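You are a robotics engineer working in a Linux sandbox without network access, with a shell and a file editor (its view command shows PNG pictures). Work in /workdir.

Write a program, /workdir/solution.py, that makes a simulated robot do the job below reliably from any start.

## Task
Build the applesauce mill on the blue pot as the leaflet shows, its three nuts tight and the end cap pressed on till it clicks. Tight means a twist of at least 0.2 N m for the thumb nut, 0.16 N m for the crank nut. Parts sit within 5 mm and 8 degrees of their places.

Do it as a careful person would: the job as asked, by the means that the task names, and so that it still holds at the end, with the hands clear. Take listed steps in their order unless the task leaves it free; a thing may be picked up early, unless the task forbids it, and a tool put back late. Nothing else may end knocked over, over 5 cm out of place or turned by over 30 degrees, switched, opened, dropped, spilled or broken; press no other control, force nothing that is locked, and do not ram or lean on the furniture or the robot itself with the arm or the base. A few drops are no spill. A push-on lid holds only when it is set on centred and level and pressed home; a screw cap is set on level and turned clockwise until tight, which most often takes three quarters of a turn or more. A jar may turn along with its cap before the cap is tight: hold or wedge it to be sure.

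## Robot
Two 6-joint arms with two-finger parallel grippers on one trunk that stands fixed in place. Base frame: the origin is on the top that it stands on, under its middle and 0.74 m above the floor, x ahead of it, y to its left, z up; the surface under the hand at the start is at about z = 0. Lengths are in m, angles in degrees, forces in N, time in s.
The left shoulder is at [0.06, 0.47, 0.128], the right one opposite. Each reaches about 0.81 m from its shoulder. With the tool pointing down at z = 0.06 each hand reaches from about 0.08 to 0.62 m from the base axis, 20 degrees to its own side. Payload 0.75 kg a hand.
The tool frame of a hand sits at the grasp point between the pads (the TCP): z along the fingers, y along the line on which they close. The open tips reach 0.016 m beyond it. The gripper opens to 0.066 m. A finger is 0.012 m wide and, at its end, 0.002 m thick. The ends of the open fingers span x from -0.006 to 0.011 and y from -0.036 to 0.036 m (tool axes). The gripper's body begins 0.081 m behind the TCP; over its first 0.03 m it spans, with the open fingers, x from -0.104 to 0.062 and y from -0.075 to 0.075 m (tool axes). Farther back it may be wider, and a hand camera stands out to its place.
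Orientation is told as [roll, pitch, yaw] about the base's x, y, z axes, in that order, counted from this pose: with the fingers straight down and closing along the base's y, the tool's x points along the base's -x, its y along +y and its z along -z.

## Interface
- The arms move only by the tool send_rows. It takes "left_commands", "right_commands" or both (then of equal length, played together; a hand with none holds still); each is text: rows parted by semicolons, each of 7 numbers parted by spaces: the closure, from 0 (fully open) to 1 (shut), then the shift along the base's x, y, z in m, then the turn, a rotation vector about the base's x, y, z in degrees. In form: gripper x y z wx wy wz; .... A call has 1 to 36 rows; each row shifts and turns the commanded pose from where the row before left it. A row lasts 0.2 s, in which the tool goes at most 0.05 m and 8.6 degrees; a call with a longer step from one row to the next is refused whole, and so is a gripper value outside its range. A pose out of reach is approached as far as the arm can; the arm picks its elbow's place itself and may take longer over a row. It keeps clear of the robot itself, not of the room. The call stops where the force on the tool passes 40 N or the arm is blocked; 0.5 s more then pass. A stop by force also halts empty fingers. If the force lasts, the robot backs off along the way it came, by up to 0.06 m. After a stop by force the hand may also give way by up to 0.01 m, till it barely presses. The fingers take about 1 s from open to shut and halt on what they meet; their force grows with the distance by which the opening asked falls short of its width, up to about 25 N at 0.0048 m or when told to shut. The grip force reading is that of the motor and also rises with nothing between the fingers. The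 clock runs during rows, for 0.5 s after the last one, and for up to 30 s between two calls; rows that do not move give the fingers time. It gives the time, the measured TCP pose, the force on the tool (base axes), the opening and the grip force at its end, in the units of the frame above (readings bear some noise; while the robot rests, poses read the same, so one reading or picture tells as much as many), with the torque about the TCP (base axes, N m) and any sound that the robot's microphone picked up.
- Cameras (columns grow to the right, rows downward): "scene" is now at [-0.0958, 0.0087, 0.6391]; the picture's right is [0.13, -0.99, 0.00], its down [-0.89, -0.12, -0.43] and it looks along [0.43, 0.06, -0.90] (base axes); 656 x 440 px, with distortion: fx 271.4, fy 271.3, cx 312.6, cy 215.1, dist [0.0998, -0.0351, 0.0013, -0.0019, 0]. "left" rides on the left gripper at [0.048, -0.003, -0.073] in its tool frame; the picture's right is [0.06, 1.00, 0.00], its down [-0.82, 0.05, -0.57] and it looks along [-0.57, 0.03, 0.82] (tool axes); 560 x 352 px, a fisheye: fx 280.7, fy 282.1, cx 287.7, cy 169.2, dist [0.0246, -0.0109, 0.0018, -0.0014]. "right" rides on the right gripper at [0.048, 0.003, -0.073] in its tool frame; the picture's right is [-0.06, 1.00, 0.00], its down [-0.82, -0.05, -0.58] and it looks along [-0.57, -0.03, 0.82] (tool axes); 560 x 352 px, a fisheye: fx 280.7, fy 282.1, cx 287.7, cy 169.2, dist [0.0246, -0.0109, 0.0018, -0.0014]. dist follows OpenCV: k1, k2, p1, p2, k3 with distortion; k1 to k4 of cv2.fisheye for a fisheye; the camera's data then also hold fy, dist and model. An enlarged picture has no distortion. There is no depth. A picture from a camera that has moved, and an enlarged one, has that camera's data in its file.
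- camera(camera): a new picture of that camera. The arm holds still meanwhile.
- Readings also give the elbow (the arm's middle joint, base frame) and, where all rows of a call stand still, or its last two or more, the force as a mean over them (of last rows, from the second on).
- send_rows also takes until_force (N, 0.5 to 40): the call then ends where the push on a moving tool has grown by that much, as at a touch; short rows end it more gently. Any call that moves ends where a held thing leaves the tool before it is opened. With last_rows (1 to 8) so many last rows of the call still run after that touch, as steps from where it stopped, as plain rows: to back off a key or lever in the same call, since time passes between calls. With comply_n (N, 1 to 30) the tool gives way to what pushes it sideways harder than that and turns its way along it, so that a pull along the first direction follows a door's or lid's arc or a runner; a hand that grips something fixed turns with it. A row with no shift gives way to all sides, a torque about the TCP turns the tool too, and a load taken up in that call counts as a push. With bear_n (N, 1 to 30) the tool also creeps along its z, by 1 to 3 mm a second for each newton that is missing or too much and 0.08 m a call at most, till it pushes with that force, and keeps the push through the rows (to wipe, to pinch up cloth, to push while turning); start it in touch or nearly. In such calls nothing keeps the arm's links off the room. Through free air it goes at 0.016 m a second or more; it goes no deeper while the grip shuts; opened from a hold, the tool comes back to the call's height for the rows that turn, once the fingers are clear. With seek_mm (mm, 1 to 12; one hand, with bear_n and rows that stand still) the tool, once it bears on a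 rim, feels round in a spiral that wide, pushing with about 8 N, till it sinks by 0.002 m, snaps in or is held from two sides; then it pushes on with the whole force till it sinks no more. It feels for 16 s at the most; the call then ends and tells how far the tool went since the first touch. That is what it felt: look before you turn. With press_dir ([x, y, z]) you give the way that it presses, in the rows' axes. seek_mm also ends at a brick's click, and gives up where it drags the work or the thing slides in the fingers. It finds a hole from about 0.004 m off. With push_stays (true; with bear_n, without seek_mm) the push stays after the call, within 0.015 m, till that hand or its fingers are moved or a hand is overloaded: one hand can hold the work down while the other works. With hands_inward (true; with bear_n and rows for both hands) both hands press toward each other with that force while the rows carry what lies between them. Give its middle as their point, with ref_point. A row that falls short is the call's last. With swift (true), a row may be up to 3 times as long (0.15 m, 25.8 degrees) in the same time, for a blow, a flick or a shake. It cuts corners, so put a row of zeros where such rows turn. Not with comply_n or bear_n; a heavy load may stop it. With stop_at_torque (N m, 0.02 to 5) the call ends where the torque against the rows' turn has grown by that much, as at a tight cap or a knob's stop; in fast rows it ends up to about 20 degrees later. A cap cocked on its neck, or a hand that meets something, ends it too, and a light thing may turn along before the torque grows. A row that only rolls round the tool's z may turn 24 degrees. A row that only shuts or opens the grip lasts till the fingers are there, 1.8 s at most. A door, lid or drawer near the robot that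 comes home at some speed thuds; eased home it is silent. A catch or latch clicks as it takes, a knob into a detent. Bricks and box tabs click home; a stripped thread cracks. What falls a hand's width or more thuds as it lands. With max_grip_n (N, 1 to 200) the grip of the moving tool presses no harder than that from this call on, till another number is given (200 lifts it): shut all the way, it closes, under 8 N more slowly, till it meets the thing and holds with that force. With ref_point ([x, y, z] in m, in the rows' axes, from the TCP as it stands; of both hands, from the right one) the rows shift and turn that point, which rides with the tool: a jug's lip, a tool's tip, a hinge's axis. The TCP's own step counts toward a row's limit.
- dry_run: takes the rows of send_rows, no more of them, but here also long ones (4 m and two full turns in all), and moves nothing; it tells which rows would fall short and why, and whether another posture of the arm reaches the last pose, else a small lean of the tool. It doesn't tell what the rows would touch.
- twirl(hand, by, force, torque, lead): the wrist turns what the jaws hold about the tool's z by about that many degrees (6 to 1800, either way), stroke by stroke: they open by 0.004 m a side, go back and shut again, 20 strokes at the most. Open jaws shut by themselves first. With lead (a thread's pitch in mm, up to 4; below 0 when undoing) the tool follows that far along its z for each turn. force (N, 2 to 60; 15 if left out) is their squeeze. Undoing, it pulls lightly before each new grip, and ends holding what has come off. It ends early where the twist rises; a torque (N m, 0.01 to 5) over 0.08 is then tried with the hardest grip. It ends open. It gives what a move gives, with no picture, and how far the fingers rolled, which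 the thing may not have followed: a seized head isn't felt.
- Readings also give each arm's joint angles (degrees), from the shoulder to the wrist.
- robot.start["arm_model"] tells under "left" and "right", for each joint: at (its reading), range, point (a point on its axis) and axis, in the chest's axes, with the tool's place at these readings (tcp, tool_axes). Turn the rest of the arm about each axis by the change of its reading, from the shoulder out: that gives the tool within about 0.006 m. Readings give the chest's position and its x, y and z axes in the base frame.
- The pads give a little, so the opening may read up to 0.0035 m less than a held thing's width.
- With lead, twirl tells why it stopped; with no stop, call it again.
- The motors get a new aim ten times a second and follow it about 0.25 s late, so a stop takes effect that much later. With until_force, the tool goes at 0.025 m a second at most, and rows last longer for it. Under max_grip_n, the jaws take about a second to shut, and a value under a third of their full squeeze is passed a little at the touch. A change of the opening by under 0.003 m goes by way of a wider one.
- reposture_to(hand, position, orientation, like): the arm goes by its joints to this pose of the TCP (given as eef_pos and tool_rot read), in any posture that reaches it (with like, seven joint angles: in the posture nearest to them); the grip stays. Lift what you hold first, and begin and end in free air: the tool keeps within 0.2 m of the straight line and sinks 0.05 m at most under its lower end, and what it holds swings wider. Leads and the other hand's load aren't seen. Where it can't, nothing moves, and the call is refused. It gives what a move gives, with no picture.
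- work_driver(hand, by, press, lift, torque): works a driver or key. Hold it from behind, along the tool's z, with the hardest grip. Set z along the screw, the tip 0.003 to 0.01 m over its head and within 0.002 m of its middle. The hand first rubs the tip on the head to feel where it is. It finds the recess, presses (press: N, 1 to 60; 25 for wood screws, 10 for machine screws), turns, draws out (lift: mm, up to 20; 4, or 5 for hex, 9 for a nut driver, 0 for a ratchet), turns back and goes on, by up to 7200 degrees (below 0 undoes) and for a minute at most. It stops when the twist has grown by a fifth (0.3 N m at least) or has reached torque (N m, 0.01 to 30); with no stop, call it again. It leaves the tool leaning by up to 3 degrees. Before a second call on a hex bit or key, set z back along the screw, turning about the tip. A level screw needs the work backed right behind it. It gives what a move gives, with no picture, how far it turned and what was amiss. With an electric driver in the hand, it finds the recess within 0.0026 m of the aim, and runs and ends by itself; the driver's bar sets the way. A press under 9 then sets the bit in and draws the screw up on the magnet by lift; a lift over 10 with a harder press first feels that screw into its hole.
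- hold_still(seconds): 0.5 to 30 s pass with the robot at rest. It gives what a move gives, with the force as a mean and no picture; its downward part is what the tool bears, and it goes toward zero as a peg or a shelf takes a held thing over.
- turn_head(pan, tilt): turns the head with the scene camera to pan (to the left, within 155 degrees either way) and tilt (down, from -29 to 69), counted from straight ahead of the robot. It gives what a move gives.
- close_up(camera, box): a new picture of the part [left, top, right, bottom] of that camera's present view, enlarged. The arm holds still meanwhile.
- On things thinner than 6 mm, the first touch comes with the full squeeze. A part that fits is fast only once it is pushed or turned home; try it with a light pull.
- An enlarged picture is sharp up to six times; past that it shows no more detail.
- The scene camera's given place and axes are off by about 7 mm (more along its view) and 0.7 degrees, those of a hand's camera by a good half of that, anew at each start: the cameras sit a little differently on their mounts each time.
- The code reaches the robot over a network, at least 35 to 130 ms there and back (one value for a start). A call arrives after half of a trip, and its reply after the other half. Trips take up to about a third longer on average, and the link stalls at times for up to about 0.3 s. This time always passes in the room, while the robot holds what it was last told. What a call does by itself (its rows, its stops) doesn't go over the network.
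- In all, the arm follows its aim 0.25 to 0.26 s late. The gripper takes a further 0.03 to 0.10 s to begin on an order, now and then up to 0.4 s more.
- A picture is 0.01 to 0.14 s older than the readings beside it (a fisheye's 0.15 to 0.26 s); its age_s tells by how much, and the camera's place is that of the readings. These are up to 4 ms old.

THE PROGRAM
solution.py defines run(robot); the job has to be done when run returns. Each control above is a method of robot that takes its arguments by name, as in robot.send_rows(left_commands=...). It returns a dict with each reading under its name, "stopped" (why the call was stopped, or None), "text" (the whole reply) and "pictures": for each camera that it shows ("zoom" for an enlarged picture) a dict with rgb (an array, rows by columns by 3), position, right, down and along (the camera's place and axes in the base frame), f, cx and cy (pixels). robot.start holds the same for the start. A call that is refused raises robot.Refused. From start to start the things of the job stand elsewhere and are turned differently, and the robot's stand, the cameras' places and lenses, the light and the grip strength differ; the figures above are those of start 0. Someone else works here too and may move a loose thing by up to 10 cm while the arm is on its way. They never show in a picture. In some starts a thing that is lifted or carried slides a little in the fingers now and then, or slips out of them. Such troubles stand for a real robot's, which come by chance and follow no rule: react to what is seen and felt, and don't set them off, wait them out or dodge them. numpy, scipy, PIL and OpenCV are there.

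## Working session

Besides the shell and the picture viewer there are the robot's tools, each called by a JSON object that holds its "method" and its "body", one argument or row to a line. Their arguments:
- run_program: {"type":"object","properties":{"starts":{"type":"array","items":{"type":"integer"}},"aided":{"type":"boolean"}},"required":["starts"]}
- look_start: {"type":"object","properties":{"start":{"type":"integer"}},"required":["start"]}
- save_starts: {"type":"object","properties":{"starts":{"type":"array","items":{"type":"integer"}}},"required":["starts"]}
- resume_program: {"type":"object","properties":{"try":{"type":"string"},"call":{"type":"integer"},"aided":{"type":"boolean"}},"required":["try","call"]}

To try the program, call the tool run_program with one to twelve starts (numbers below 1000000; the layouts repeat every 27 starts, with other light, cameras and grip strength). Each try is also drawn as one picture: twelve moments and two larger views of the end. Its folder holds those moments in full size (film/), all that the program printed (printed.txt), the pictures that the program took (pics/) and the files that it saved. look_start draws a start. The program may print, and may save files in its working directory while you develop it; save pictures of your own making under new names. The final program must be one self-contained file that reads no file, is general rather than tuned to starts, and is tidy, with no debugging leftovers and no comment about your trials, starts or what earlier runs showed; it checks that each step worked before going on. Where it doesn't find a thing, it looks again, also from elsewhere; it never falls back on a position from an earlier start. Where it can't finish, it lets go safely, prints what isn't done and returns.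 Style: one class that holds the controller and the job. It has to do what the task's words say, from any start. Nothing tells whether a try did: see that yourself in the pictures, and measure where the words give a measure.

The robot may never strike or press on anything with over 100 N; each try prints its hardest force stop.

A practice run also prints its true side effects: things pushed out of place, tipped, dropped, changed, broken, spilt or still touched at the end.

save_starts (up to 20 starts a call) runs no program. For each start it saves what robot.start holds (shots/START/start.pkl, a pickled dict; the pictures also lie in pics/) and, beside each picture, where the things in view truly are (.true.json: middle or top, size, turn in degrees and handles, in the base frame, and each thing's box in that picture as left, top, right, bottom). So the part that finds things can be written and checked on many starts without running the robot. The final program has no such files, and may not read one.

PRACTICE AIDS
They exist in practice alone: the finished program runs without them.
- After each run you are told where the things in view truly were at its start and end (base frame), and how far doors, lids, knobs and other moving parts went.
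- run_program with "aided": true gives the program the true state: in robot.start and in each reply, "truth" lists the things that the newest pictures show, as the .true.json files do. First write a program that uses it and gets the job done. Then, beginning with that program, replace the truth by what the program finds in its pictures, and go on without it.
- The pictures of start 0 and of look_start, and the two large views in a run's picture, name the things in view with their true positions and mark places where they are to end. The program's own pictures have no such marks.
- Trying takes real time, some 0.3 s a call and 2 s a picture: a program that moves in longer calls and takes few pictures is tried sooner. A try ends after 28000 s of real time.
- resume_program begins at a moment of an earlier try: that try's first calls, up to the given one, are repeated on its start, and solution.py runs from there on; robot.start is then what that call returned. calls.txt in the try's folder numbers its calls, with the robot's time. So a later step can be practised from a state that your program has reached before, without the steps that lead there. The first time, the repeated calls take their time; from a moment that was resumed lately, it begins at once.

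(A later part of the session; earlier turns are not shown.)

```bash
cd /workdir; cat src/20_vision.py
```

```text
    # ---- Models as a camera sees them ----

    def shape(self, name):
        if name in self.HANDS:
            return [*finger(1, self.opening[name]), *finger(-1, self.opening[name]), *self.GRIPPER]
        return self.SHAPES[name]

    def things(self):
        return [name for name in self.SHAPES if name in self.local]

    @staticmethod
    def outline(shape, eye, gap):
        """Points on the creases and silhouettes, their tangents, and the same points just off the surface."""
        pieces = []

        def line(a, b, lift):
            count = int(norm(b - a) / gap + 0.7)
            points = a + (np.arange(count)[:, None] + 0.5) / max(count, 1) * (b - a)
            pieces.append((points, np.tile(unit(b - a), (count, 1)), points + lift))

        for kind, corners, extra in shape:
            if kind == 'wire':
                along = np.r_[0, np.cumsum(norm(np.diff(corners, axis=0), axis=1))]
                at = np.arange(gap / 2, along[-1], gap)
                points = np.array([np.interp(at, along, column) for column in corners.T]).T
                tangents = unit(np.diff(corners, axis=0))[np.searchsorted(along, at) - 1]
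                if extra is None:
                    pieces.append((points, tangents, points))
                else:
                    x, radius, depth = extra
                    lower = points - (0, 0, depth)
                    mouth = lower + (eye - lower) * depth / max(eye[2], depth)
                    seen = norm(mouth[:, :2] - (x, 0), axis=1) < radius
                    pieces.append((lower[seen], tangents[seen], mouth[seen]))
            elif kind == 'lathe':
                centre = extra
                sides = np.roll(corners, -1, 0) - corners
                outward = unit(sides)[:, ::-1] * (1, -1)
                view = eye - centre
                for i, (r, z) in enumerate(corners):
                    if r > 0 and outward[i] @ outward[i - 1] < 0.92:
                        a = np.linspace(0, 2 * np.pi, int(np.clip(2 * np.pi * r / gap, 8, 240)), endpoint=False)
                        radial = np.c_[np.cos(a), np.sin(a), 0 * a]
                        points, lift = centre + r * radial + (0, 0, z), 0.15 * MM * unit(outward[i] + outward[i - 1])
                        lifted = points + lift[0] * radial + (0, 0, lift[1])
                        pieces.append((points, np.cross((0, 0, 1), radial), lifted))
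                    if outward[i, 0] > 0.3:
                        facing = (r + outward[i, 1] / outward[i, 0] * (z - view[2])) / (norm(view[:2]) + 1e-9)
                        if abs(facing) < 0.95:
                            for a in np.arctan2(view[1], view[0]) + np.arccos(facing) * np.array([1, -1]):
                                plane = np.array([(np.cos(a), np.sin(a), 0), (0, 0, 1)])
                                start = centre + corners[i] @ plane
                                line(start, start + sides[i] @ plane, 0.15 * MM * outward[i] @ plane)
        return [np.vstack(column) for column in zip(*pieces)]

    @staticmethod
    def hidden(shape, points, eye, margin=-0.15 * MM):
        """Which points the shape hides from the eye."""
        result, ray = np.zeros(len(points), bool), eye - points
        with np.errstate(all='ignore'):
            for kind, corners, extra in shape:
                if kind in ('hull', 'screen'):
                    slope = ray @ extra[:, :3].T
                    t = (margin - points @ extra[:, :3].T - extra[:, 3]) / slope
                    result |= np.where(slope < 0, t, 0).max(1, initial=0) < np.where(slope >= 0, t, 1).min(1, initial=1)
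                elif kind == 'lathe':
                    p, (r, z), (dr, dz) = points - extra, corners.T, (np.roll(corners, -1, 0) - corners).T
                    dz = np.where(abs(dz) < 1e-6, 1e-6, dz)
                    u, v = r + (p[:, 2:] - z) * dr / dz, ray[:, 2:] * dr / dz
                    a = (ray * ray)[:, :2].sum(1, keepdims=True) - v * v
                    b = (ray * p)[:, :2].sum(1, keepdims=True) - u * v
                    root = np.sqrt(b * b - a * ((p * p)[:, :2].sum(1, keepdims=True) - u * u))
                    for t in ((root - b) / a, -(root + b) / a):
                        share = (p[:, 2:] + t * ray[:, 2:] - z) / dz
                        result |= ((t > 0) & (t < 1) & (share >= 0) & (share <= 1)).any(1)
        return result

    def in_sight(self, points, camera, but=(), eye=None):
        """Which points of the base frame no known thing and no hand hides from the camera, or from another eye."""
        result, eye = np.ones(len(points), bool), self.where(camera)[:3, 3] if eye is None else eye
        for name in (*self.HANDS, *self.things()):
            if name not in but:
                shape = self.shape(name)[:6] if camera == name + ' camera' else self.shape(name)
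                margin, back = 0.7 * MM if name in self.HANDS else -0.15 * MM, inv(self.where(name))
                result[result] = ~self.hidden(shape, moved(back, points[result]), moved(back, eye), margin)
        return result

    # ---- Pictures ----

    @staticmethod
    def given_pose(picture):
        result = pose(at=picture['position'])
        axes = np.array([picture['right'], picture['down'], picture['along']]).T
        result[:3, :3] = Rotation.from_matrix(axes).as_matrix()
        return result

    @staticmethod
    def project(picture, points):
        """The pixels of points in the camera's frame."""
        flat = points[:, :2] / np.maximum(points[:, 2:], 0.01)
        r2 = (flat * flat).sum(1, keepdims=True) + 1e-18
        if picture.get('model') == 'fisheye':
            angle = np.arctan(np.sqrt(r2))
            flat = flat * angle / np.sqrt(r2) * np.polyval([*picture['dist'][::-1], 1], angle ** 2)
        elif picture.get('model') == 'radial':
            flat = flat * np.polyval([*picture['dist'][1::-1], 1], np.minimum(r2, 2))
        return flat * (picture['f'], picture.get('fy', picture['f'])) + (picture['cx'], picture['cy'])

    @staticmethod
    def inside(picture, pixels):
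        return ((pixels > 3) & (pixels < np.array(picture['rgb'].shape[1::-1]) - 4)).all(-1)

    def take(self, camera, points=None):
        """A new picture, enlarged to the given points of the base frame; None if they are out of view."""
        lens, word = self.lens[camera], camera.split()[0]
        if points is None:
            picture = self.robot.camera(camera=word)['pictures'][word]
        else:
            size = np.array(lens['rgb'].shape[1::-1])
            pixels = self.project(lens, moved(inv(self.where(camera)), points))
            low, high = np.clip(pixels.min(0), 0, size), np.clip(pixels.max(0), 0, size)
            if (high - low).min() < 2:
                return None
            half = np.maximum((high - low) / 2, 32)
            middle = np.clip((low + high) / 2, half, size - half)
            frame = [int(round(v)) for v in (*(middle - half), *(middle + half))]
            picture = self.robot.close_up(camera=word, box=frame)['pictures']['zoom']
        if word in self.HANDS:
            self.track(word, self.given_pose(picture) @ inv(self.given_mount[word]))
        return dict(picture, camera=camera, smooth=cv2.GaussianBlur(picture['rgb'].astype(np.float32), (0, 0), 0.8))

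    @staticmethod
    def edge_field(smooth):
        """The strength of thinned edges, from 0 to 1, and the cosine and sine of twice their normal's angle."""
        level = cv2.blur(smooth, (5, 5)) + 25
        gx, gy = (cv2.Sobel(smooth, -1, i, 1 - i, scale=1 / 8) / level for i in (1, 0))
        cos, sin = (cv2.GaussianBlur(g.mean(2), (0, 0), 0.7) for g in (gx * gx - gy * gy, 2 * gx * gy))
        power = np.hypot(cos, sin) + 1e-12
        strength = power / (power + 0.015 ** 2) * (power / cv2.dilate(power, np.ones((3, 3)))) ** 2
        return strength, cos / power, sin / power

    def edge_maps(self, picture, slack):
        """For each of 12 directions, how well an edge within some pixels of slack supports an outline point."""
        if 'edges' not in picture:
            strength, cos, sin = self.edge_field(picture['smooth'])
            picture['edges'] = [(strength * np.clip(cos * np.cos(a) + sin * np.sin(a), 0, 1) ** 3).astype(np.float32)
                                for a in np.arange(12) * np.pi / 6]
        if slack not in picture:
            disc = cv2.getStructuringElement(cv2.MORPH_ELLIPSE, (2 * slack + 1,) * 2)
            maps = np.array([cv2.GaussianBlur(cv2.dilate(e, disc), (0, 0), 0.6 * slack + 0.6)
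                             for e in picture['edges']])
            picture[slack] = maps - 0.5 * maps.mean(0)
        return picture[slack]

    def nearest_edges(self, picture, pixels, normals, reach):
        """For each outline point, the distance along its normal to the likeliest edge, and that edge's strength."""
        at, along = np.arange(-reach - 1, reach + 1.1, 0.5), normals[:, ::-1] * (1, -1)
        lines = [((pixels + o * along)[:, None] + at[:, None] * normals[:, None]).astype(np.float32)
                 for o in (-2, 0, 2)]
        colours = [cv2.remap(picture['smooth'], line, None, cv2.INTER_CUBIC, borderMode=cv2.BORDER_REPLICATE)
                   for line in lines]
        colour = np.mean(colours, 0)
        slope = colour[:, 2:] - colour[:, :-2]
        steep = norm(slope, axis=2)
        before, here, after = steep[:, :-2], steep[:, 1:-1], steep[:, 2:]
        askew = norm(np.diff(colours, axis=0), axis=3).mean(0)[:, 2:-2] / (here + 1e-6)
        contrast = norm(slope / (colour[:, 1:-1] + 25), axis=2)[:, 1:-1]
        peak = (here >= before) & (here > after) & (contrast > 0.01)
        offset = (at[2:-2] + 0.25 * (before - after) / np.minimum(before - 2 * here + after, -1e-9)) * peak
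        strength = contrast ** 2 / (contrast ** 2 + 0.035 ** 2) * peak / (1 + askew ** 4)
        best = np.arange(len(pixels)), (strength * contrast ** 0.3 * np.exp(-2 * (at[2:-2] / reach) ** 2)).argmax(1)
        return offset[best], strength[best] * self.inside(picture, pixels)

    def traced(self, picture, T, points, tangents):
        """An outline's pixels, their normals, the bins of those, and how the pixels move with the pose."""
        pixels = self.project(picture, moved(T, points))
        normals = unit(self.project(picture, moved(T, points + 1e-4 * tangents)) - pixels)[:, ::-1] * (1, -1)
        motion = [(self.project(picture, moved(T @ twist(e), points)) - pixels) / 1e-6 for e in 1e-6 * np.eye(6)]
        return pixels, normals, np.round(bearing(normals.T) / 15).astype(int) % 12, np.stack(motion, 2)

    def visible_outline(self, picture, name, T, border=0):
        camera, eye = picture['camera'], inv(T)[:3, 3]
        points, tangents, lifted = self.outline(self.shape(name), eye, 4 * norm(eye) / picture['f'])
        pixels = self.project(picture, moved(T, points))
        keep = ((pixels > 3 - border) & (pixels < np.array(picture['rgb'].shape[1::-1]) - 4 + border)).all(1)
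        if name not in self.HANDS:
            keep[keep] = ~self.hidden(self.shape(name), lifted[keep], eye)
        keep[keep] = self.in_sight(moved(self.where(camera) @ T, lifted[keep]), camera, but=[name])
        return points[keep], tangents[keep]

    def coarse_fit(self, picture, outline, T, covariance):
        """Slides the outline over the picture, then lets a shrinking cloud of poses find the best one."""
        points, tangents = (column[::len(column) // 300 + 1] for column in outline)
        pixels, normals, bins, motion = self.traced(picture, T, points, tangents)
        height, width = picture['rgb'].shape[:2]
        slide, prior = motion.mean(0), inv(covariance)
        range_2d = slide @ covariance @ slide.T + 2 * np.eye(2)
        gain = covariance @ slide.T @ inv(range_2d)
        across = np.einsum('ij,ijk->ik', normals, motion)
        warp = np.sqrt(abs(np.einsum('ij,jk,ik->i', across, covariance - gain @ slide @ covariance, across).mean()))
        reach, slack = int(min(3.5 * np.sqrt(range_2d.max()), 220)), 1 if warp < 3 else 3
        maps, side = self.edge_maps(picture, slack), 2 * reach + 1
        score = np.zeros((side, side), np.float32)
        for (x, y), direction in zip(np.round(pixels).astype(int) - reach, bins):
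            x0, y0, x1, y1 = max(x, 0), max(y, 0), min(x + side, width), min(y + side, height)
            if x0 < x1 and y0 < y1:
                score[y0 - y:y1 - y, x0 - x:x1 - x] += maps[direction, y0:y1, x0:x1]
        slides = np.stack(np.meshgrid(*[np.arange(side) - reach] * 2), 2).reshape(-1, 2)
        best = gain @ slides[np.argmax(score.ravel() / len(bins) - 0.004 * (slides @ inv(range_2d) * slides).sum(1))]
        cloud = inv(prior + slide.T @ slide / (1 + warp) ** 2)
        for slack in [slack] * 4 + [1] * 3 + [0] * 4:
            steps = self.random.standard_normal((300, 6)) @ np.linalg.cholesky(cloud + 1e-13 * np.eye(6)).T
            pixels, _, bins, _ = self.traced(picture, T @ twist(best), points, tangents)
            x, y = np.round(pixels[:, :, None] + motion @ steps.T).astype(int).transpose(1, 2, 0)
            score = self.edge_maps(picture, slack)[bins, y.clip(0, height - 1), x.clip(0, width - 1)].mean(1)
            elite = steps[np.argsort(0.002 * ((best + steps) @ prior * (best + steps)).sum(1) - score)[:30]]
            best, cloud = best + elite.mean(0), 0.3 * cloud + 0.7 * elite.T @ elite / 30
        return best

    def fit(self, picture, name, T, covariance):
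        """Fits a model that is expected at pose T in the camera's frame; None if too little of it is in view."""
        outline = self.visible_outline(picture, name, T, border=20)
        if len(outline[0]) < 16:
            return None
        step = self.coarse_fit(picture, outline, T, covariance)
        outline = self.visible_outline(picture, name, T @ twist(step))
        if len(outline[0]) < 16:
            return None
        variance = 0.3 ** 2 + (0.12 * MM * picture['f'] / norm(moved(T, outline[0]), axis=1)) ** 2
        for reach in (3, 3, 2, 2, 2):
            pixels, normals, _, motion = self.traced(picture, T @ twist(step), *outline)
            offset, strength = self.nearest_edges(picture, pixels, normals, reach)
            across = np.einsum('ij,ijk->ik', normals, motion)
            weight = strength / (1 + (2 * offset / reach) ** 2) ** 2 * min(1, 30 / len(offset)) / variance
            information = across.T @ (weight[:, None] * across)
            pull = across.T @ (weight * offset) + information @ step
            step = np.linalg.solve(information + inv(covariance), pull)
        support = strength * (abs(offset) < 1.3)
        return dict(pose=T @ twist(step), information=information, pull=pull, quality=support.mean(), pixels=pixels,
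                    support=support, surprise=np.sqrt(step @ inv(covariance) @ step))

    def measure(self, picture, name, roomy=False, least=0.42):
        """Fits a known thing and, if it is there, learns from that. Tells whether it is; None if it is hidden."""
        def merit(fit):
            share = fit['support'].sum() / max(len(fit['support']), len(found['support']))
            return share - 0.02 * max(0, fit['surprise'] ** 2 - 4) * bool(self.parent[name])

        camera = picture['camera']
        expected, doubt = self.where(name, camera), self.doubt(name, camera)
        found = self.fit(picture, name, expected, doubt)
        if found is None:
            return None
        if roomy and (found['quality'] < 0.85 or found['surprise'] > 4):
            leeway = self.leeway(name)
            tries = [self.fit(picture, name, expected, doubt + leeway) for _ in range(2)]
            shifted = max(filter(None, tries), key=merit, default=None)
            handicap = np.interp(found['surprise'], (3.5, 4, 5.5, 6), (0.1, 0, -0.04, -1))
            if shifted and shifted['quality'] > 0.5 and merit(shifted) > found['quality'] + handicap:
                self.loosen(name, leeway * max(1, shifted['surprise'] / 2) ** (0 if self.parent[name] else 4))
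                found = shifted
        plain = found['quality'] > 0.8 and len(found['support']) > 100
        least -= self.vagueness(name) or 0.02 * self.setbacks * (roomy and name in self.mill())
        there = bool(found['quality'] > least and found['surprise'] < (10 if plain else 6))
        if there and (roomy or found['surprise'] < np.interp(found['quality'], (0.55, 0.8, 0.81), (2.5, 6, 10))):
            self.learn(name, camera, found['information'], found['pull'])
        return there

    def vagueness(self, name):
        """How much worse the spring fits than a solid thing, the more so when its coils are seen from the side."""
        return 0.1 * (1 + self.toppled(name)) * (name == 'spring')

    def leeway(self, name):
        """How far a thing may have moved unnoticed, in the fingers or where it stands."""
        if self.parent[name] in self.HANDS:
            pivot = adjoint(inv(self.local[name]) @ shift(*self.PAD))
            return pivot @ spread((4, 0.3, 4), (2, 8, 2)) @ pivot.T
        turn = 8 if name not in self.PARTS or self.PARTS[name].period or self.toppled(name) else 0
        return spread((2, 2, 3), (2, 2, turn)) if self.parent[name] else self.level(name, (6, 6, 0), (0, 0, turn))

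    def toppled(self, name):
        return lean(self.where(name)) > 30

    def middle(self, name):
        """The place on the table under a thing's middle."""
        return shift(*moved(self.where(name), self.skins[name].mean(0))[:2])

    def level(self, name, mm, degrees):
        """The covariance of a thing's pose from standard deviations in the base's axes."""
        axes = adjoint(inv(self.where(name)) @ self.middle(name))
        return axes @ spread(mm, degrees) @ axes.T

    def around(self, name, radius=0.012):
        """Points round a thing, with a margin."""
        points = moved(self.where(name), self.skins[name][::7])
        return (points + radius * np.vstack([np.eye(3), -np.eye(3)])[:, None]).reshape(-1, 3)

    def refind(self, picture, name, frame, changes, leeway, poor=0.54):
        """If a thing fits poorly, tries these changes of a frame that carries it, and keeps a clearly better one."""
        camera, before, covariance = picture['camera'], self.local[frame], self.cov.copy()

        def evidence(change, level=0.5 if name == 'spindle' else 0.55):
            self.local[frame] = before @ change
            found = self.fit(picture, name, self.where(name, camera), self.doubt(name, camera))
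            return (found['support'] - level).sum() if found and len(found['support']) > 55 else 0

        if evidence(np.eye(4), poor) < 0:
            strict = evidence(np.eye(4))
            self.loosen(frame, leeway)
            loose, scores = evidence(np.eye(4)), [evidence(change) for change in changes]
            for change, score, rival in ((changes[np.argmax(scores)], max(scores), loose), (np.eye(4), loose, strict)):
                if score > max(rival, 0) * 1.3 + 10:
                    self.local[frame] = before @ change
                    return
        self.local[frame], self.cov = before, covariance

    def regain(self, camera, name):
        """Looks for a part that has slid or swung a long way in the fingers. Tells whether it is still there."""
        picture, pads = self.take(camera, self.around(name, 0.02)), inv(self.local[name]) @ shift(*self.PAD)
        slips = [shift(z=-drop * MM) @ pads @ pose((0, swing, 0)) @ inv(pads)
                 for drop, swing in itertools.product(range(0, 36, 7), range(-60, 61, 15))]
        self.refind(picture, name, name, slips, self.leeway(name) + spread(0, (0, 0, 15 * (name == 'spindle'))))
        return self.measure(picture, name, roomy=True)

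    def look(self, camera, name, margin=0.012, landmarks=()):
        """Takes a picture of a thing and measures the landmarks and the thing in it. Tells which of them are there."""
        picture = self.take(camera, self.around(name, margin))
        names, there = [n for n in landmarks if n != name] + [name], {}
        for n in names:
            if picture and n in ('bar', 'crank') and n in self.mill():
                turns = [spin(a - self.PARTS[n].period / 2) for a in range(0, self.PARTS[n].period, 9)]
                self.refind(picture, n, self.parent[n], turns, spread((2, 2, 0), (0, 0, 4)))
            elif picture and n in ('bar', 'crank') and n == name:
                slides = [shift(x) for x in np.arange(-0.1, 0.101, 0.01)]
                self.refind(picture, n, n, slides, spread((5, 2, 0), (0, 0, 2)), poor=0.75)
            roomy = n == name or (n == 'crank' and name in ('grip', 'cap'))
            there[n] = picture and self.measure(picture, n, roomy)
        if there[name] is False and camera == f'{self.parent[name]} camera':
            there[name] = self.regain(camera, name)
        if there[name] is False and camera != 'scene camera':
            # In a wider view, ribs and coils that the model lacks matter less.
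            picture = self.take(camera, self.around(name, margin + 0.05))
            there[name] = bool(self.measure(picture, name, roomy=True, least=0.52))
        return there
```

```bash
cd /workdir; cat src/60_job.py
```

```text
    # ---- Handling ----

    def travel(self, hand, goal):
        self.droop[hand] *= 0.5
        self.follow(hand, self.route(hand, goal), rest=4)

    def park(self, hand):
        side = np.sign(self.shoulder[hand][1])
        goal = self.tool_at(self.shoulder[hand] + (0.2, 0.12 * side, 0.13), 31 * side)
        if norm(step_between(self.where(hand), goal)[:3]) > 0.05:
            self.travel(hand, goal)
            self.reset_aim(hand)

    def park_both(self):
        for hand in self.HANDS:
            self.park(hand)

    def other(self, hand):
        return self.HANDS[hand == 'left']

    def use(self, hand):
        self.park(self.other(hand))

    def open_to(self, hand, opening):
        self.closure[hand] = max(0.0, 1 - opening / self.WIDEST)

    def learn_mount(self, hand):
        """The fingers show how the camera sits on the hand."""
        camera, corners = hand + ' camera', list(itertools.product((-0.03, 0.03), (-0.05, 0.05), (0, 0.02)))
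        picture, fits = self.take(camera, moved(self.where(hand), corners)), []
        for offset in itertools.product((0, -0.008, 0.008), repeat=3):
            self.add_frame(camera, hand, self.given_mount[hand] @ shift(*offset), spread(5, 0.4))
            found = self.fit(picture, hand, self.where(hand, camera), self.doubt(hand, camera))
            fits.append((found, self.local[camera]))
        found, self.local[camera] = max(fits, key=lambda fit: fit[0]['quality'] if fit[0] else 0)
        if not found or found['quality'] < 0.85 - 0.04 * self.setbacks:
            raise Mishap(f'the {hand} camera does not show the fingers plainly')
        self.learn(hand, camera, found['information'], found['pull'])

    def settle(self, hand, goal, tolerance, tries=3, free=True):
        for _ in range(tries):
            if norm(step_between(self.where(hand), goal)[:3] * (1, 1, 0.7)) < tolerance:
                break
            self.follow(hand, self.line(self.where(hand), goal, 0.01), free, rest=1)

    def near(self, name, distance):
        """The thing and the things round it, the large ones first."""
        names = [n for n in self.things() if n in ('pot', 'holder', *self.PARTS)
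                 and norm((self.where(n) - self.where(name))[:2, 3]) < distance]
        return sorted(names, key=lambda n: -len(self.skins[n]))

    def drawn_up(self, hand, tool, height):
        """The tool drawn up by a height, within the plane between its fingers."""
        way = (0, 0, 1) - tool[2, 1] * tool[:3, 1]
        return self.raised(hand, shift(*way[:2] * height / way[2]) @ tool, tool[2, 3] + height)

    def headroom(self, name, grasp):
        """How far the open fingers have to rise from a grasp to be clear of the part."""
        points = (self.skins[name] - moved(grasp, self.PAD)) @ self.where(name)[:3, :3].T
        return points[norm(points[:, :2], axis=1) < 0.02, 2].max(initial=0) + 0.012

    def withdraw(self, hand):
        """Draws the hand up till its fingers and its load are clear of all that is under them."""
        tool = self.where(hand)
        points = moved(tool, np.vstack([self.load(hand), self.skin(self.shape(hand)[:6], 0.006)]))
        rise = (np.maximum(self.relief()[2][self.cells(points)], 0) - points[:, 2]).max() + 0.015
        if rise > 0:
            self.follow(hand, self.line(tool, self.drawn_up(hand, tool, rise), 0.007))

    def pick(self, hand, name, grasp):
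        clear = self.headroom(name, grasp)

        def over(height):
            return self.drawn_up(hand, self.where(name) @ grasp, height)

        def check(*view):
            if not self.look(hand + ' camera', name, *view)[name]:
                self.lose(name)
                raise Mishap(f'the {name} is not where it was')

        self.use(hand)
        self.open_to(hand, self.WIDEST)
        self.travel(hand, self.raised(hand, over(clear + 0.01) @ shift(z=-0.05)))
        self.loosen(self.chain(name)[-1], 0.03 * self.leeway(self.chain(name)[-1]))
        check(0.04, self.near(name, 0.12))
        self.open_to(hand, self.gap(name))
        self.follow(hand, self.line(self.where(hand), over(clear + 0.003), 0.015), rest=3)
        check()
        self.settle(hand, over(clear - 0.003), 0.003, 2)
        self.settle(hand, over(0.002), 0.001, 1)
        self.settle(hand, over(0), 0.001, 2, free=False)
        self.closure[hand] = 1.0
        self.relax(hand)
        self.origin[name], self.grasp[name] = self.where(name), grasp
        self.attach(name, hand)
        turn = 2 if self.PARTS[name].period else 0
        self.loosen(name, spread((0.7, 1.5, 0.7), (2, 2, turn)), grasp @ shift(*self.PAD))
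        tool = self.where(hand)
        self.follow(hand, self.line(tool, self.raised(hand, tool, tool[2, 3] + 0.028), 0.007), rest=3)
        if self.empty(hand) or not self.look(hand + ' camera', name)[name]:
            raise Mishap(f'the {name} is not in the fingers')
        self.leave_base(hand)
        self.withdraw(hand)

    def leave_base(self, hand):
        """Draws a wide load away from the arm's own base, which it would brush as it rises."""
        tool = self.where(hand)
        outward = (moved(tool, self.load(hand)) - self.shoulder[hand])[:, :2]
        lack = 0.135 - norm(outward, axis=1).min()
        if lack > 0.01:
            self.follow(hand, self.line(tool, shift(*lack * unit(outward.mean(0)), lack / 3) @ tool, 0.01))

    def empty(self, hand):
        return self.opening[hand] < 0.0008

    def release(self, hand, name, parent):
        rise = self.headroom(name, self.where(hand, name)) + 0.02
        self.relax(hand)
        self.open_to(hand, self.gap(name))
        self.attach(name, parent)
        self.send(hand, [], rest=1)
        self.follow(hand, self.line(self.where(hand), self.drawn_up(hand, self.where(hand), rise), 0.01), rest=3)

    def mill(self):
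        return [name for name in ('pot', *self.PARTS) if name in self.local and 'pot' in self.chain(name)]

    def unsettle(self):
        """Work on the mill shifts its parts within their play."""
        self.loosen('pot', spread((1, 1, 0), (0, 0, 0.2)))
        for name in self.mill()[1:]:
            part, T = self.PARTS[name], self.local[name]
            play = dict(collar=1, bowl=0.8, sieve=0.7, spring=1.2, grip=0.5).get(name, 0.3)
            turn = dict(bowl=2, spindle=5, paddle=2.5, bar=0.3, crank=2.5).get(name, 0.1)
            tilt = dict(spindle=1.2, paddle=1.5, washer=2, bush=1, crank=2, grip=1, cap=2).get(name, 0.2)
            kept = np.array([name in ('collar', 'bowl', 'sieve')] * 2 + [name in (*self.TORQUES, 'cap')])
            heading = bearing(T[:, 0])
            heading -= wrapped(heading, 180) * (name == 'bar')
            rest = pose((0, 0, heading), np.where(kept, T[:3, 3], np.multiply(part.seat, MM)))
            if name == 'spindle' and 'bush' not in self.mill():
                rest[:3, :3] = T[:3, :3]
            elif name == 'crank':
                # The crank hangs down toward its pin till its nut draws it straight.
                rest = rest @ pose((0, np.interp(self.thread['crank nut'], (0, 2), (2.7, 9.5)), 0))
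            self.add_frame(name, part.base, rest, spread((play, play, 1 if kept[2] else 0.4), (tilt, tilt, turn)))
        if 'bush' in self.mill():
            # The bush holds the spindle in the bar's hole.
            information = np.diag([1, 1, 0, 0, 0, 0]) / (0.5 * MM) ** 2
            self.learn('bush', 'bar', information, information @ untwist(self.where('bar', 'bush')))

    def carrying(self, hand, name, height):
        """The tool's pose that puts the held part at a height in mm over its seat."""
        return self.where('seat') @ shift(z=height * MM) @ self.where(hand, name)

    def offset(self, name):
        """Where the part is, counted from its seat: three lengths in mm and three angles."""
        return step_between(np.eye(4), self.where(name, 'seat')) / (MM, MM, MM, 1, 1, 1)

    def landmarks(self):
        """The parts of the mill whose edges are plain enough to steer by, the plainest first."""
        names = set(self.mill()) - ({'collar', 'sieve', 'spring'} if 'paddle' in self.mill() else set())
        return sorted(names, key=lambda n: (n != 'bar', n == 'pot', -len(self.skins[n])))

    def watch(self, hand, name, margin):
        if self.parent[name] == hand:
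            self.loosen(name, self.leeway(name) * 0.003)
        landmarks = [n for n in self.landmarks() if n != 'pot' or 'bar' not in self.mill()]
        return self.look(hand + ' camera', name, margin, landmarks)

    def view_share(self, hand, tool, points):
        """The share of these points that the hand's camera would see from a pose, past the fingers and their load."""
        camera, points = hand + ' camera', moved(self.where(hand) @ inv(tool), points)
        pixels = self.project(self.lens[camera], moved(inv(self.where(camera)), points))
        others = [name for name in (*self.HANDS, *self.things()) if hand not in self.chain(name)]
        return (self.inside(self.lens[camera], pixels) & self.in_sight(points, camera, others)).mean()

    def vantage(self, hand, name, height, thrift):
        """The pose near the one over the seat in which the part hides least of what it is to go on."""
        part, relief, load = self.PARTS[name], self.relief()[[2, 2, 2, 3, 4]], self.load(hand)
        points = self.skins[part.base]
        nearby = norm((points - np.multiply(part.seat, MM))[:, :2], axis=1) < 0.1
        points = points[nearby & (points[:, 2] > points[:, 2].max() - 0.012)]
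        points = moved(self.where(part.base), self.random.choice(points, 150)) + self.random.normal(0, 0.002, (150, 3))
        over, views = self.carrying(hand, name, height), []
        for distance, a in [(0, 0), *itertools.product((0.012, 0.022, 0.04, 0.06), range(0, 360, 45))]:
            tool = self.raised(hand, shift(*spin(a + bearing(over[:, 1]))[:2, 0] * distance) @ over)
            views.append((self.view_share(hand, tool, points) - thrift * distance
                          - 0.004 * self.strain(hand, tool, self.opening[hand], 0, relief, load), tool))
        return max(views, key=lambda view: view[0])[1]

    def sight(self, hand, name):
        """Holds the part near its place and looks at both."""
        entry = self.PARTS[name].entry
        self.travel(hand, self.vantage(hand, name, entry + 30, 4))
        self.unsettle()
        views = [self.watch(hand, name, 0.08)]
        self.follow(hand, self.line(self.where(hand), self.vantage(hand, name, entry + 16, 12), 0.01))
        views += [self.look('scene camera', name, 0.04, self.landmarks()), self.watch(hand, name, 0.045)]
        for thing in (name, self.landmarks()[0], *({self.PARTS[name].base} - {'spindle', 'bowl'})):
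            if self.empty(hand) or not any(view[thing] for view in views):
                raise Mishap(f'the {thing} is not where it should be')

    def line_up(self, hand, name, height):
        """Brings the part exactly over its seat, just above a height."""
        room = self.joint_room(self.posture(hand, self.as_read(hand, self.carrying(hand, name, height + 4))))
        if room[2] < -13 or room[3:].min() < -2:
            raise Mishap(f'the hand cannot reach the seat as it holds the {name}')
        for above in (10, 7, 5, 3.5, 2.5, 2, 2):
            self.follow(hand, self.line(self.where(hand), self.carrying(hand, name, height + above), 0.008), rest=1)
            offset = self.offset(name)
            if above < 6 and norm(offset[:2]) + abs(offset[5]) * (name == 'bar') < 0.6:
                break

    def sink(self, hand, name, end):
        """Lowers the part toward a height over its seat, till it is there or sinks no more."""
        for stride in itertools.chain((5, 7), itertools.repeat(9)):
            height = self.offset(name)[2]
            goal = max(height - stride, end - 3)
            self.follow(hand, self.line(self.where(hand), self.carrying(hand, name, goal), 0.0046), False, rest=1)
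            now = self.offset(name)[2]
            if now < end + 0.7 or (now > height - 1.5 and stride > 5) or self.clicked:
                return

    def stir(self, hand, name):
        """Rubs the part round on the rim that it has caught on, till it sinks into the hole. Tells whether it did."""
        height = self.offset(name)[2]
        tool = self.carrying(hand, name, height - 3.5)
        for radius in (0.8, 1.3, 1.9, 2.6):
            self.follow(hand, [shift(*spin(a)[:2, 0] * radius * MM) @ tool for a in range(0, 360, 30)], False, rest=0)
            if self.offset(name)[2] < height - 1.5:
                return True
        return False

    def press(self):
        """Presses the held cap down on the pin, no harder than it takes to hear it click."""
        start, down = self.where('left'), -self.where('crank')[:3, 2]
        for depth in range(3, 16 + 2 * self.setbacks, 2):
            if not self.clicked and step_between(start, self.where('left'))[2] > -0.006:
                self.follow('left', [shift(*down * depth * MM) @ start], False, rest=1)

    def insert(self, hand, name, height, end):
        """Lowers the held part from a height over its seat. Where it catches, it is lifted and tried a little aside."""
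        entry = self.PARTS[name].entry
        for attempt in range(12):
            if attempt % 3 == 0 and height > entry - 3:
                self.sight(hand, name)
            seat, size = self.local['seat'], np.sqrt(attempt // 2 * (1 + self.setbacks))
            turn = size * (-1) ** attempt * {'bar': 0.3, 'paddle': 3.5, 'crank': 3.5}.get(name, 0)
            self.local['seat'] = seat @ spin(137 * attempt) @ shift(0.6 * size * MM) @ spin(turn - 137 * attempt)
            self.line_up(hand, name, height)
            self.sink(hand, name, end)
            self.local['seat'] = seat
            if name == 'bush' and end + 3.5 < self.offset(name)[2] < 12 and self.stir(hand, name):
                self.sink(hand, name, end)
            if name == 'cap' and self.offset(name)[2] < 4.5:
                self.press()
            self.unsettle()
            if self.clicked:
                return
            if not (self.watch(hand, name, 0.04)[name] or self.watch(hand, name, 0.03)[name]):
                raise Mishap(f'the {name} has shifted in the fingers')
            *aside, height = self.offset(name)[:3]
            if name == 'cap' or norm(aside) > (3 + attempt / 3 if name in self.TORQUES else 8) or height < end - 8:
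                height = max(height, entry)
            elif height < end + min(3.5, (entry + attempt) / 3):
                return
            if lean(self.grasp[name] @ self.local[name]) > (15 if name in self.TORQUES else 25):
                raise Mishap(f'the {name} has tipped in the fingers')
            lift = shift(z=(height + 8 - self.offset(name)[2]) * MM)
            self.follow(hand, self.line(self.where(hand), lift @ self.where(hand), 0.004), False, rest=1)
        raise Mishap(f'the {name} does not go onto its seat')

    def seats(self, name):
< truncated lines 274-367 >
                                            for hand in self.HANDS), key=lambda move: move[0])
            if cost < np.inf and not (moves and hindrance(place) > hindrance(self.where(name)) - 5):
                moves.append((cost + (hindrance(place) + 20 if angle else 0), hand, grasp, place))
            if cost < (np.inf if angle else 35):
                break
        if not moves:
            raise Mishap(f'no hand can set the {name} upright')
        _, hand, grasp, place = min(moves, key=lambda move: move[0])
        self.pick(hand, name, grasp)
        self.set_down(hand, name, place)

    def make_room(self):
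        """Sets those parts aside that the finished mill would keep the hands from."""
        for name in [name for name in self.near('pot', 0.25) if name in list(self.PARTS)[2:]]:
            self.add_frame('finished mill', 'pot', np.eye(4), spread(0, 0))
            relief = self.relief(but=[name, 'bowl'])
            self.forget('finished mill')
            picks = [self.options(hand, name, [self.where(name)], 0.03, self.TILTS, relief) for hand in self.HANDS]
            if min(cost for cost, _, _ in itertools.chain(*picks)) > 18:
                self.relay(name)

    def tilts(self, name):
        """The tilts with which a part may be fitted: a nut is held upright, ready to be turned."""
        return self.TILTS[:1 if name in self.TORQUES else None]

    def fetch(self, name):
        """Gets the part into the hand that is to fit it, if need be by way of the table's middle. Gives that hand."""
        part = self.PARTS[name]
        hands, rise = self.HANDS if name in ('collar', 'bowl', 'spindle') else ['left'], (part.entry + 12) * MM
        if self.parent[name] in self.HANDS:
            hand, relief = self.parent[name], self.relief()
            seat = min(self.seats(name), key=lambda seat: self.strain(
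                hand, self.where(part.base) @ seat @ self.where(hand, name), self.gap(name), rise, relief))
            self.add_frame('seat', part.base, seat, spread(0, 0))
            return hand
        relayed = False
        for moves_left in range(4, -1, -1):
            ends = [self.where(part.base) @ seat for seat in self.seats(name)]
            moves = [self.best_move(hand, name, [self.where(name)], ends, rise, self.tilts(name)) for hand in hands]
            cost, hand, grasp, end = min(moves, key=lambda move: move[0])
            easy = cost < np.inf and (len(hands) == 2 or (lean(grasp) > 160 and cost < 60))
            if easy or relayed or not moves_left:
                break
            if self.toppled(name):
                self.stand_up(name)
            else:
                self.relay(name, ends)
                relayed = True
        if cost == np.inf:
            raise Mishap(f'no hand can bring the {name} to the mill')
        self.add_frame('seat', part.base, inv(self.where(part.base)) @ end, spread(0, 0))
        self.pick(hand, name, grasp)
        return hand

    def add_part(self, name):
        for thing in ('pot', name):
            if thing not in self.local:
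                self.locate(thing)
        if name in self.mill():
            return self.inspect(name, again=True)
        hand, height = self.fetch(name), self.PARTS[name].entry
        self.clicked = False
        if name in ('washer', 'bush'):
            # Once they are on the spindle, these parts draw it to the middle, where the bar's hole is.
            self.insert(hand, name, height, 13)
            self.attach('seat', 'bar' if name == 'bush' else 'bowl')
            seat, height = spin(bearing(self.local['seat'][:, 0])) @ shift(z=self.local['seat'][2, 3]), 10
            self.add_frame('seat', self.parent['seat'], seat, spread(0, 0))
        self.insert(hand, name, height, self.THREAD if name in self.TORQUES else 2 * (name == 'bush'))
        self.release(hand, name, self.PARTS[name].base)
        self.unsettle()
        self.loosen(name, spread(1, 1.5))
        self.inspect(name, self.watch(hand, name, 0.04)[name])

    def inspect(self, name, seen=False, again=False):
        """Makes sure that a part which has been let go sits in its place."""
        proud = name in (*self.TORQUES, 'cap')
        if not (seen and proud):
            self.park_both()
            seen = self.look('scene camera', name, 0.05, self.landmarks())[name] is not False or seen
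        if not seen:
            if again:
                self.lose(name)
            raise Mishap(f'the {name} is not on the mill')
        x, y, z = self.local[name][:3, 3] / MM - self.PARTS[name].seat
        if np.hypot(x, y) > (4 if name == 'collar' else 7) or not -8 < z < (13 if proud else 6.5):
            self.attach(name, None)
            raise Mishap(f'the {name} does not sit right')
        self.unsettle()

    # ---- Turning things about their axes, with the left hand upright ----

    def grip_on_axis(self, name, pads, roll):
        """Grips a part of the mill at a height in mm, with the last joint at an angle and the arm relaxed."""
        def over(height):
            point = moved(self.where(name), (0, 0, (pads + height) * MM))
            return self.tool_at(point, self.outward(name) - roll) @ shift(self.PAD[0])

        self.open_to('left', self.gap(name) + 0.002)
        if norm(step_between(self.where('left'), over(0))[:2]) > 0.01:
            self.travel('left', self.raised('left', over(40)))
        else:
            self.roll('left', self.posture('left', self.as_read('left', over(0)))[5] - self.aim['left'][5], 23)
        if step_between(over(0), self.where('left'))[2] > 0.012:
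            self.watch('left', name, 0.04)
            self.settle('left', over(18), 0.002)
            self.settle('left', over(6), 0.002)
        self.unsettle()
        if not self.watch('left', name, 0.03)[name]:
            raise Mishap(f'the {name} is not between the fingers')
        self.settle('left', over(0), 0.001)
        self.closure['left'] = 1.0
        self.relax('left')
        if self.empty('left'):
            raise Mishap(f'the fingers miss the {name}')

    def let_go(self, name, rise=0.0):
        self.relax('left')
        self.open_to('left', self.gap(name) + 0.002)
        self.send('left', [], rest=1)
        if rise:
            self.follow('left', self.line(self.where('left'), self.drawn_up('left', self.where('left'), rise), 0.01))

    def revolve(self, name, heading, tolerance):
        """Turns the bar with the bowl, or the crank by its nut, to a heading."""
        def lack():
            """A loose nut would come off if it were turned far anticlockwise, so it goes the long way round."""
            angle = wrapped(heading - self.heading(name))
            return angle - 360 * (self.thread.get(handle, 0) > 0 and angle > tolerance + 5)

        handle, base = 'crank nut' if name == 'crank' else name, self.PARTS[name].base
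        for _ in range(5):
            angle = lack()
            if abs(angle) < tolerance + self.setbacks:
                return
            self.use('left')
            roll = np.clip(angle / 2 + wrapped(self.outward(name) - self.heading(name) - angle / 2, 180), -160, 160)
            self.grip_on_axis(handle, self.PARTS[handle].pads[0] + 1, roll)
            angle = roll - np.clip(roll - lack(), -160, 160)
            self.roll('left', -angle, 5)
            self.local[base] = self.local[base] @ spin(angle)
            self.let_go(handle, 0.04)
            self.unsettle()
            self.watch('left', name, 0.04)
        raise Mishap(f'the {name} does not turn')

    def align(self, name):
        """Turns the bar, or the crank, into line with the pot's handles, as the leaflet draws them."""
        if name == 'bar':
            self.park_both()
            self.unsettle()
            self.look('scene camera', 'pot', 0.03, self.landmarks())
            near, line, tolerance = self.heading('bar'), self.heading('pot') + self.BOWL_DRAG, 2.5
        else:
            near, line, tolerance = self.outward('bar') + 180, self.heading('bar'), 4.5
        self.revolve(name, near + wrapped(line - near, 180), tolerance)

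    def pin_hold(self):
        """How the right hand stops the crank: nearly level, under the left hand, with the pin between its fingers."""
        return self.tool_at((0.054, 0, 0.03), 180, 80)

    def hold_crank(self):
        relief, axis = self.relief(but=['crank']), shift(*self.where('crank')[:3, 3])

        def strain(heading):
            tools = [axis @ spin(heading) @ self.pin_hold() @ shift(z=-back) for back in (0, 0.06)]
            return sum(min(self.strain('right', tool, 0.03, 0.04, relief), 500) for tool in tools)

        self.revolve('crank', min(range(0, 360, 5), key=strain), 7)
        self.use('right')
        self.open_to('right', 0.05)
        self.travel('right', shift(z=0.015) @ self.where('crank') @ self.pin_hold() @ shift(z=-0.05))
        for back in (0.025, 0):
            self.watch('right', 'crank', 0.05)
            self.settle('right', self.where('crank') @ self.pin_hold() @ shift(z=-back), 0.002)
        self.open_to('right', 0.011)
        self.send('right', [], rest=1)

    def free_crank(self):
        self.use('right')
        self.open_to('right', 0.04)
        self.send('right', [], rest=1)
        self.follow('right', self.line(self.where('right'), self.where('right') @ shift(z=-0.06), 0.01))

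    def screw_down(self, name):
        """Runs a nut down in long strokes, then turns it step by step till it is tight, and keeps hold of it.

        It aims well above the torque that is asked for, and gives up some of that margin if the fingers keep slipping.
        """
        part, goal, idle = self.PARTS[name], self.TORQUES[name] + self.SPARE_TORQUES[name], [0.05]
        for _ in range(14):
            self.grip_on_axis(name, 9 - 0.4 * self.thread[name], -150)
            height = min(self.thread[name], self.local[name][2, 3] / MM - part.seat[2] + 1.2)
            turned, torque = np.clip(360 * (height - 0.6), 0, 300), 0
            self.thread[name] = max(height - 300 / 360, 0)
            if turned:
                idle.append(self.roll('left', turned, 18))
            while turned < 300 and self.opening['left'] > (part.width - 2.5) * MM:
                step = np.clip(60 * (goal - torque), 2.5, 15)
                turned, torque = turned + step, self.roll('left', step, 8) - np.median(idle)
                if torque > goal:
                    torque = np.mean([self.roll('left', 0, 1) for _ in range(2)]) - np.median(idle)
                    if torque > goal:
                        self.thread[name] = 0
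                        return
                    goal = max(goal - 0.01, self.TORQUES[name] + 0.04)
            self.let_go(name)
        raise Mishap(f'the {name} does not get tight')

    def tighten(self, name):
        if name == 'crank nut':
            self.hold_crank()
        self.screw_down(name)
        if name == 'crank nut':
            self.roll('left', -self.CRANK_PLAY, 5)
        self.let_go(name, 0.04)
        self.unsettle()
        self.watch('left', name, 0.05)
        if name == 'crank nut':
            self.free_crank()

    def secure_cap(self):
        """Presses the cap once more if it has sprung off its catch."""
        if self.setbacks and not self.clicked:
            self.add_part('cap')
        if not self.clicked:
            self.grip_on_axis('cap', 7, wrapped(self.outward('cap') - self.heading('crank'), 180))
            self.press()
            self.let_go('cap', 0.04)
            self.unsettle()
            self.watch('left', 'cap', 0.06)
        if not self.clicked:
            raise Mishap('the cap does not click')

    # ---- The job ----

    def recover(self, for_good=False):
        """After a mishap: gets the hands clear, looks at everything afresh, and puts back what is still held."""
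        self.note(self.robot.hold_still(seconds=1))
        for hand in self.HANDS:
            if self.held(hand) and self.empty(hand):
                self.lose(self.held(hand)[0])
            self.droop[hand][:] = 0
            self.aim[hand] = self.aim[hand] - self.lead(hand)
            if not self.held(hand):
                self.open_to(hand, self.opening[hand] + 0.012)
                self.send(hand, [])
            self.reset_aim(hand)
            self.withdraw(hand)
            self.park(hand)
        if 'scene camera' in self.local:
            self.review()
        if len(self.mill()) > 1:
            self.unsettle()
            top = self.mill()[:3][-1]
            shifts = [shift(x, y) for x, y in itertools.product(np.arange(-0.1, 0.11, 0.04), repeat=2)]
            picture = self.take('scene camera', self.around(top, 0.1))
            self.refind(picture, top, 'pot', shifts, spread((15, 15, 0), (0, 0, 5)))
            self.look('scene camera', top, 0.04, self.landmarks())
        for hand in self.HANDS:
            for name in self.held(hand):
                if for_good or name not in ('collar', 'spindle') or self.setbacks > 2:
                    self.put_back(hand, name)

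    def persist(self, step, *arguments):
        """Does a step, and after a mishap does it over. Tells whether it got done."""
        self.bumps = []
        for self.setbacks in range(6):
            try:
                if self.setbacks:
                    self.recover()
                step(*arguments)
                return True
            except Exception as problem:
                self.report(problem)
        return False

    @staticmethod
    def report(problem):
        print(f'Setback: {problem}.')

    def steps(self):
        """The job's steps, each as a description, a method and its arguments."""
        yield 'find the parts', self.survey
        for name in self.PARTS:
            yield f'fit the {name}', self.add_part, name
            if name == 'collar':
                yield 'make room round the pot', self.make_room
            if name in self.TORQUES:
                yield f'tighten the {name}', self.tighten, name
            if name == 'second thumb nut':
                yield "line the bar up with the pot's handles", self.align, 'bar'
            if name == 'crank nut':
                yield 'line the crank up with the bar', self.align, 'crank'
        yield 'press the cap on', self.secure_cap
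        yield 'leave the crank in line with the bar', self.align, 'crank'

    def build(self):
        steps, undone = list(self.steps()), []
        while steps:
            description, step, *arguments = steps.pop(0)
            if not self.persist(step, *arguments):
                undone.append(description)
                self.persist(self.recover, True)
                if step not in (self.align, self.make_room):
                    undone, steps = undone + [later[0] for later in steps], []
        for hand in self.HANDS:
            self.persist(self.park, hand)
        print('Not done: ' + '; '.join(undone) + '.' if undone else 'The mill is built.')


def run(robot):
    MillBuilder(robot).build()
```

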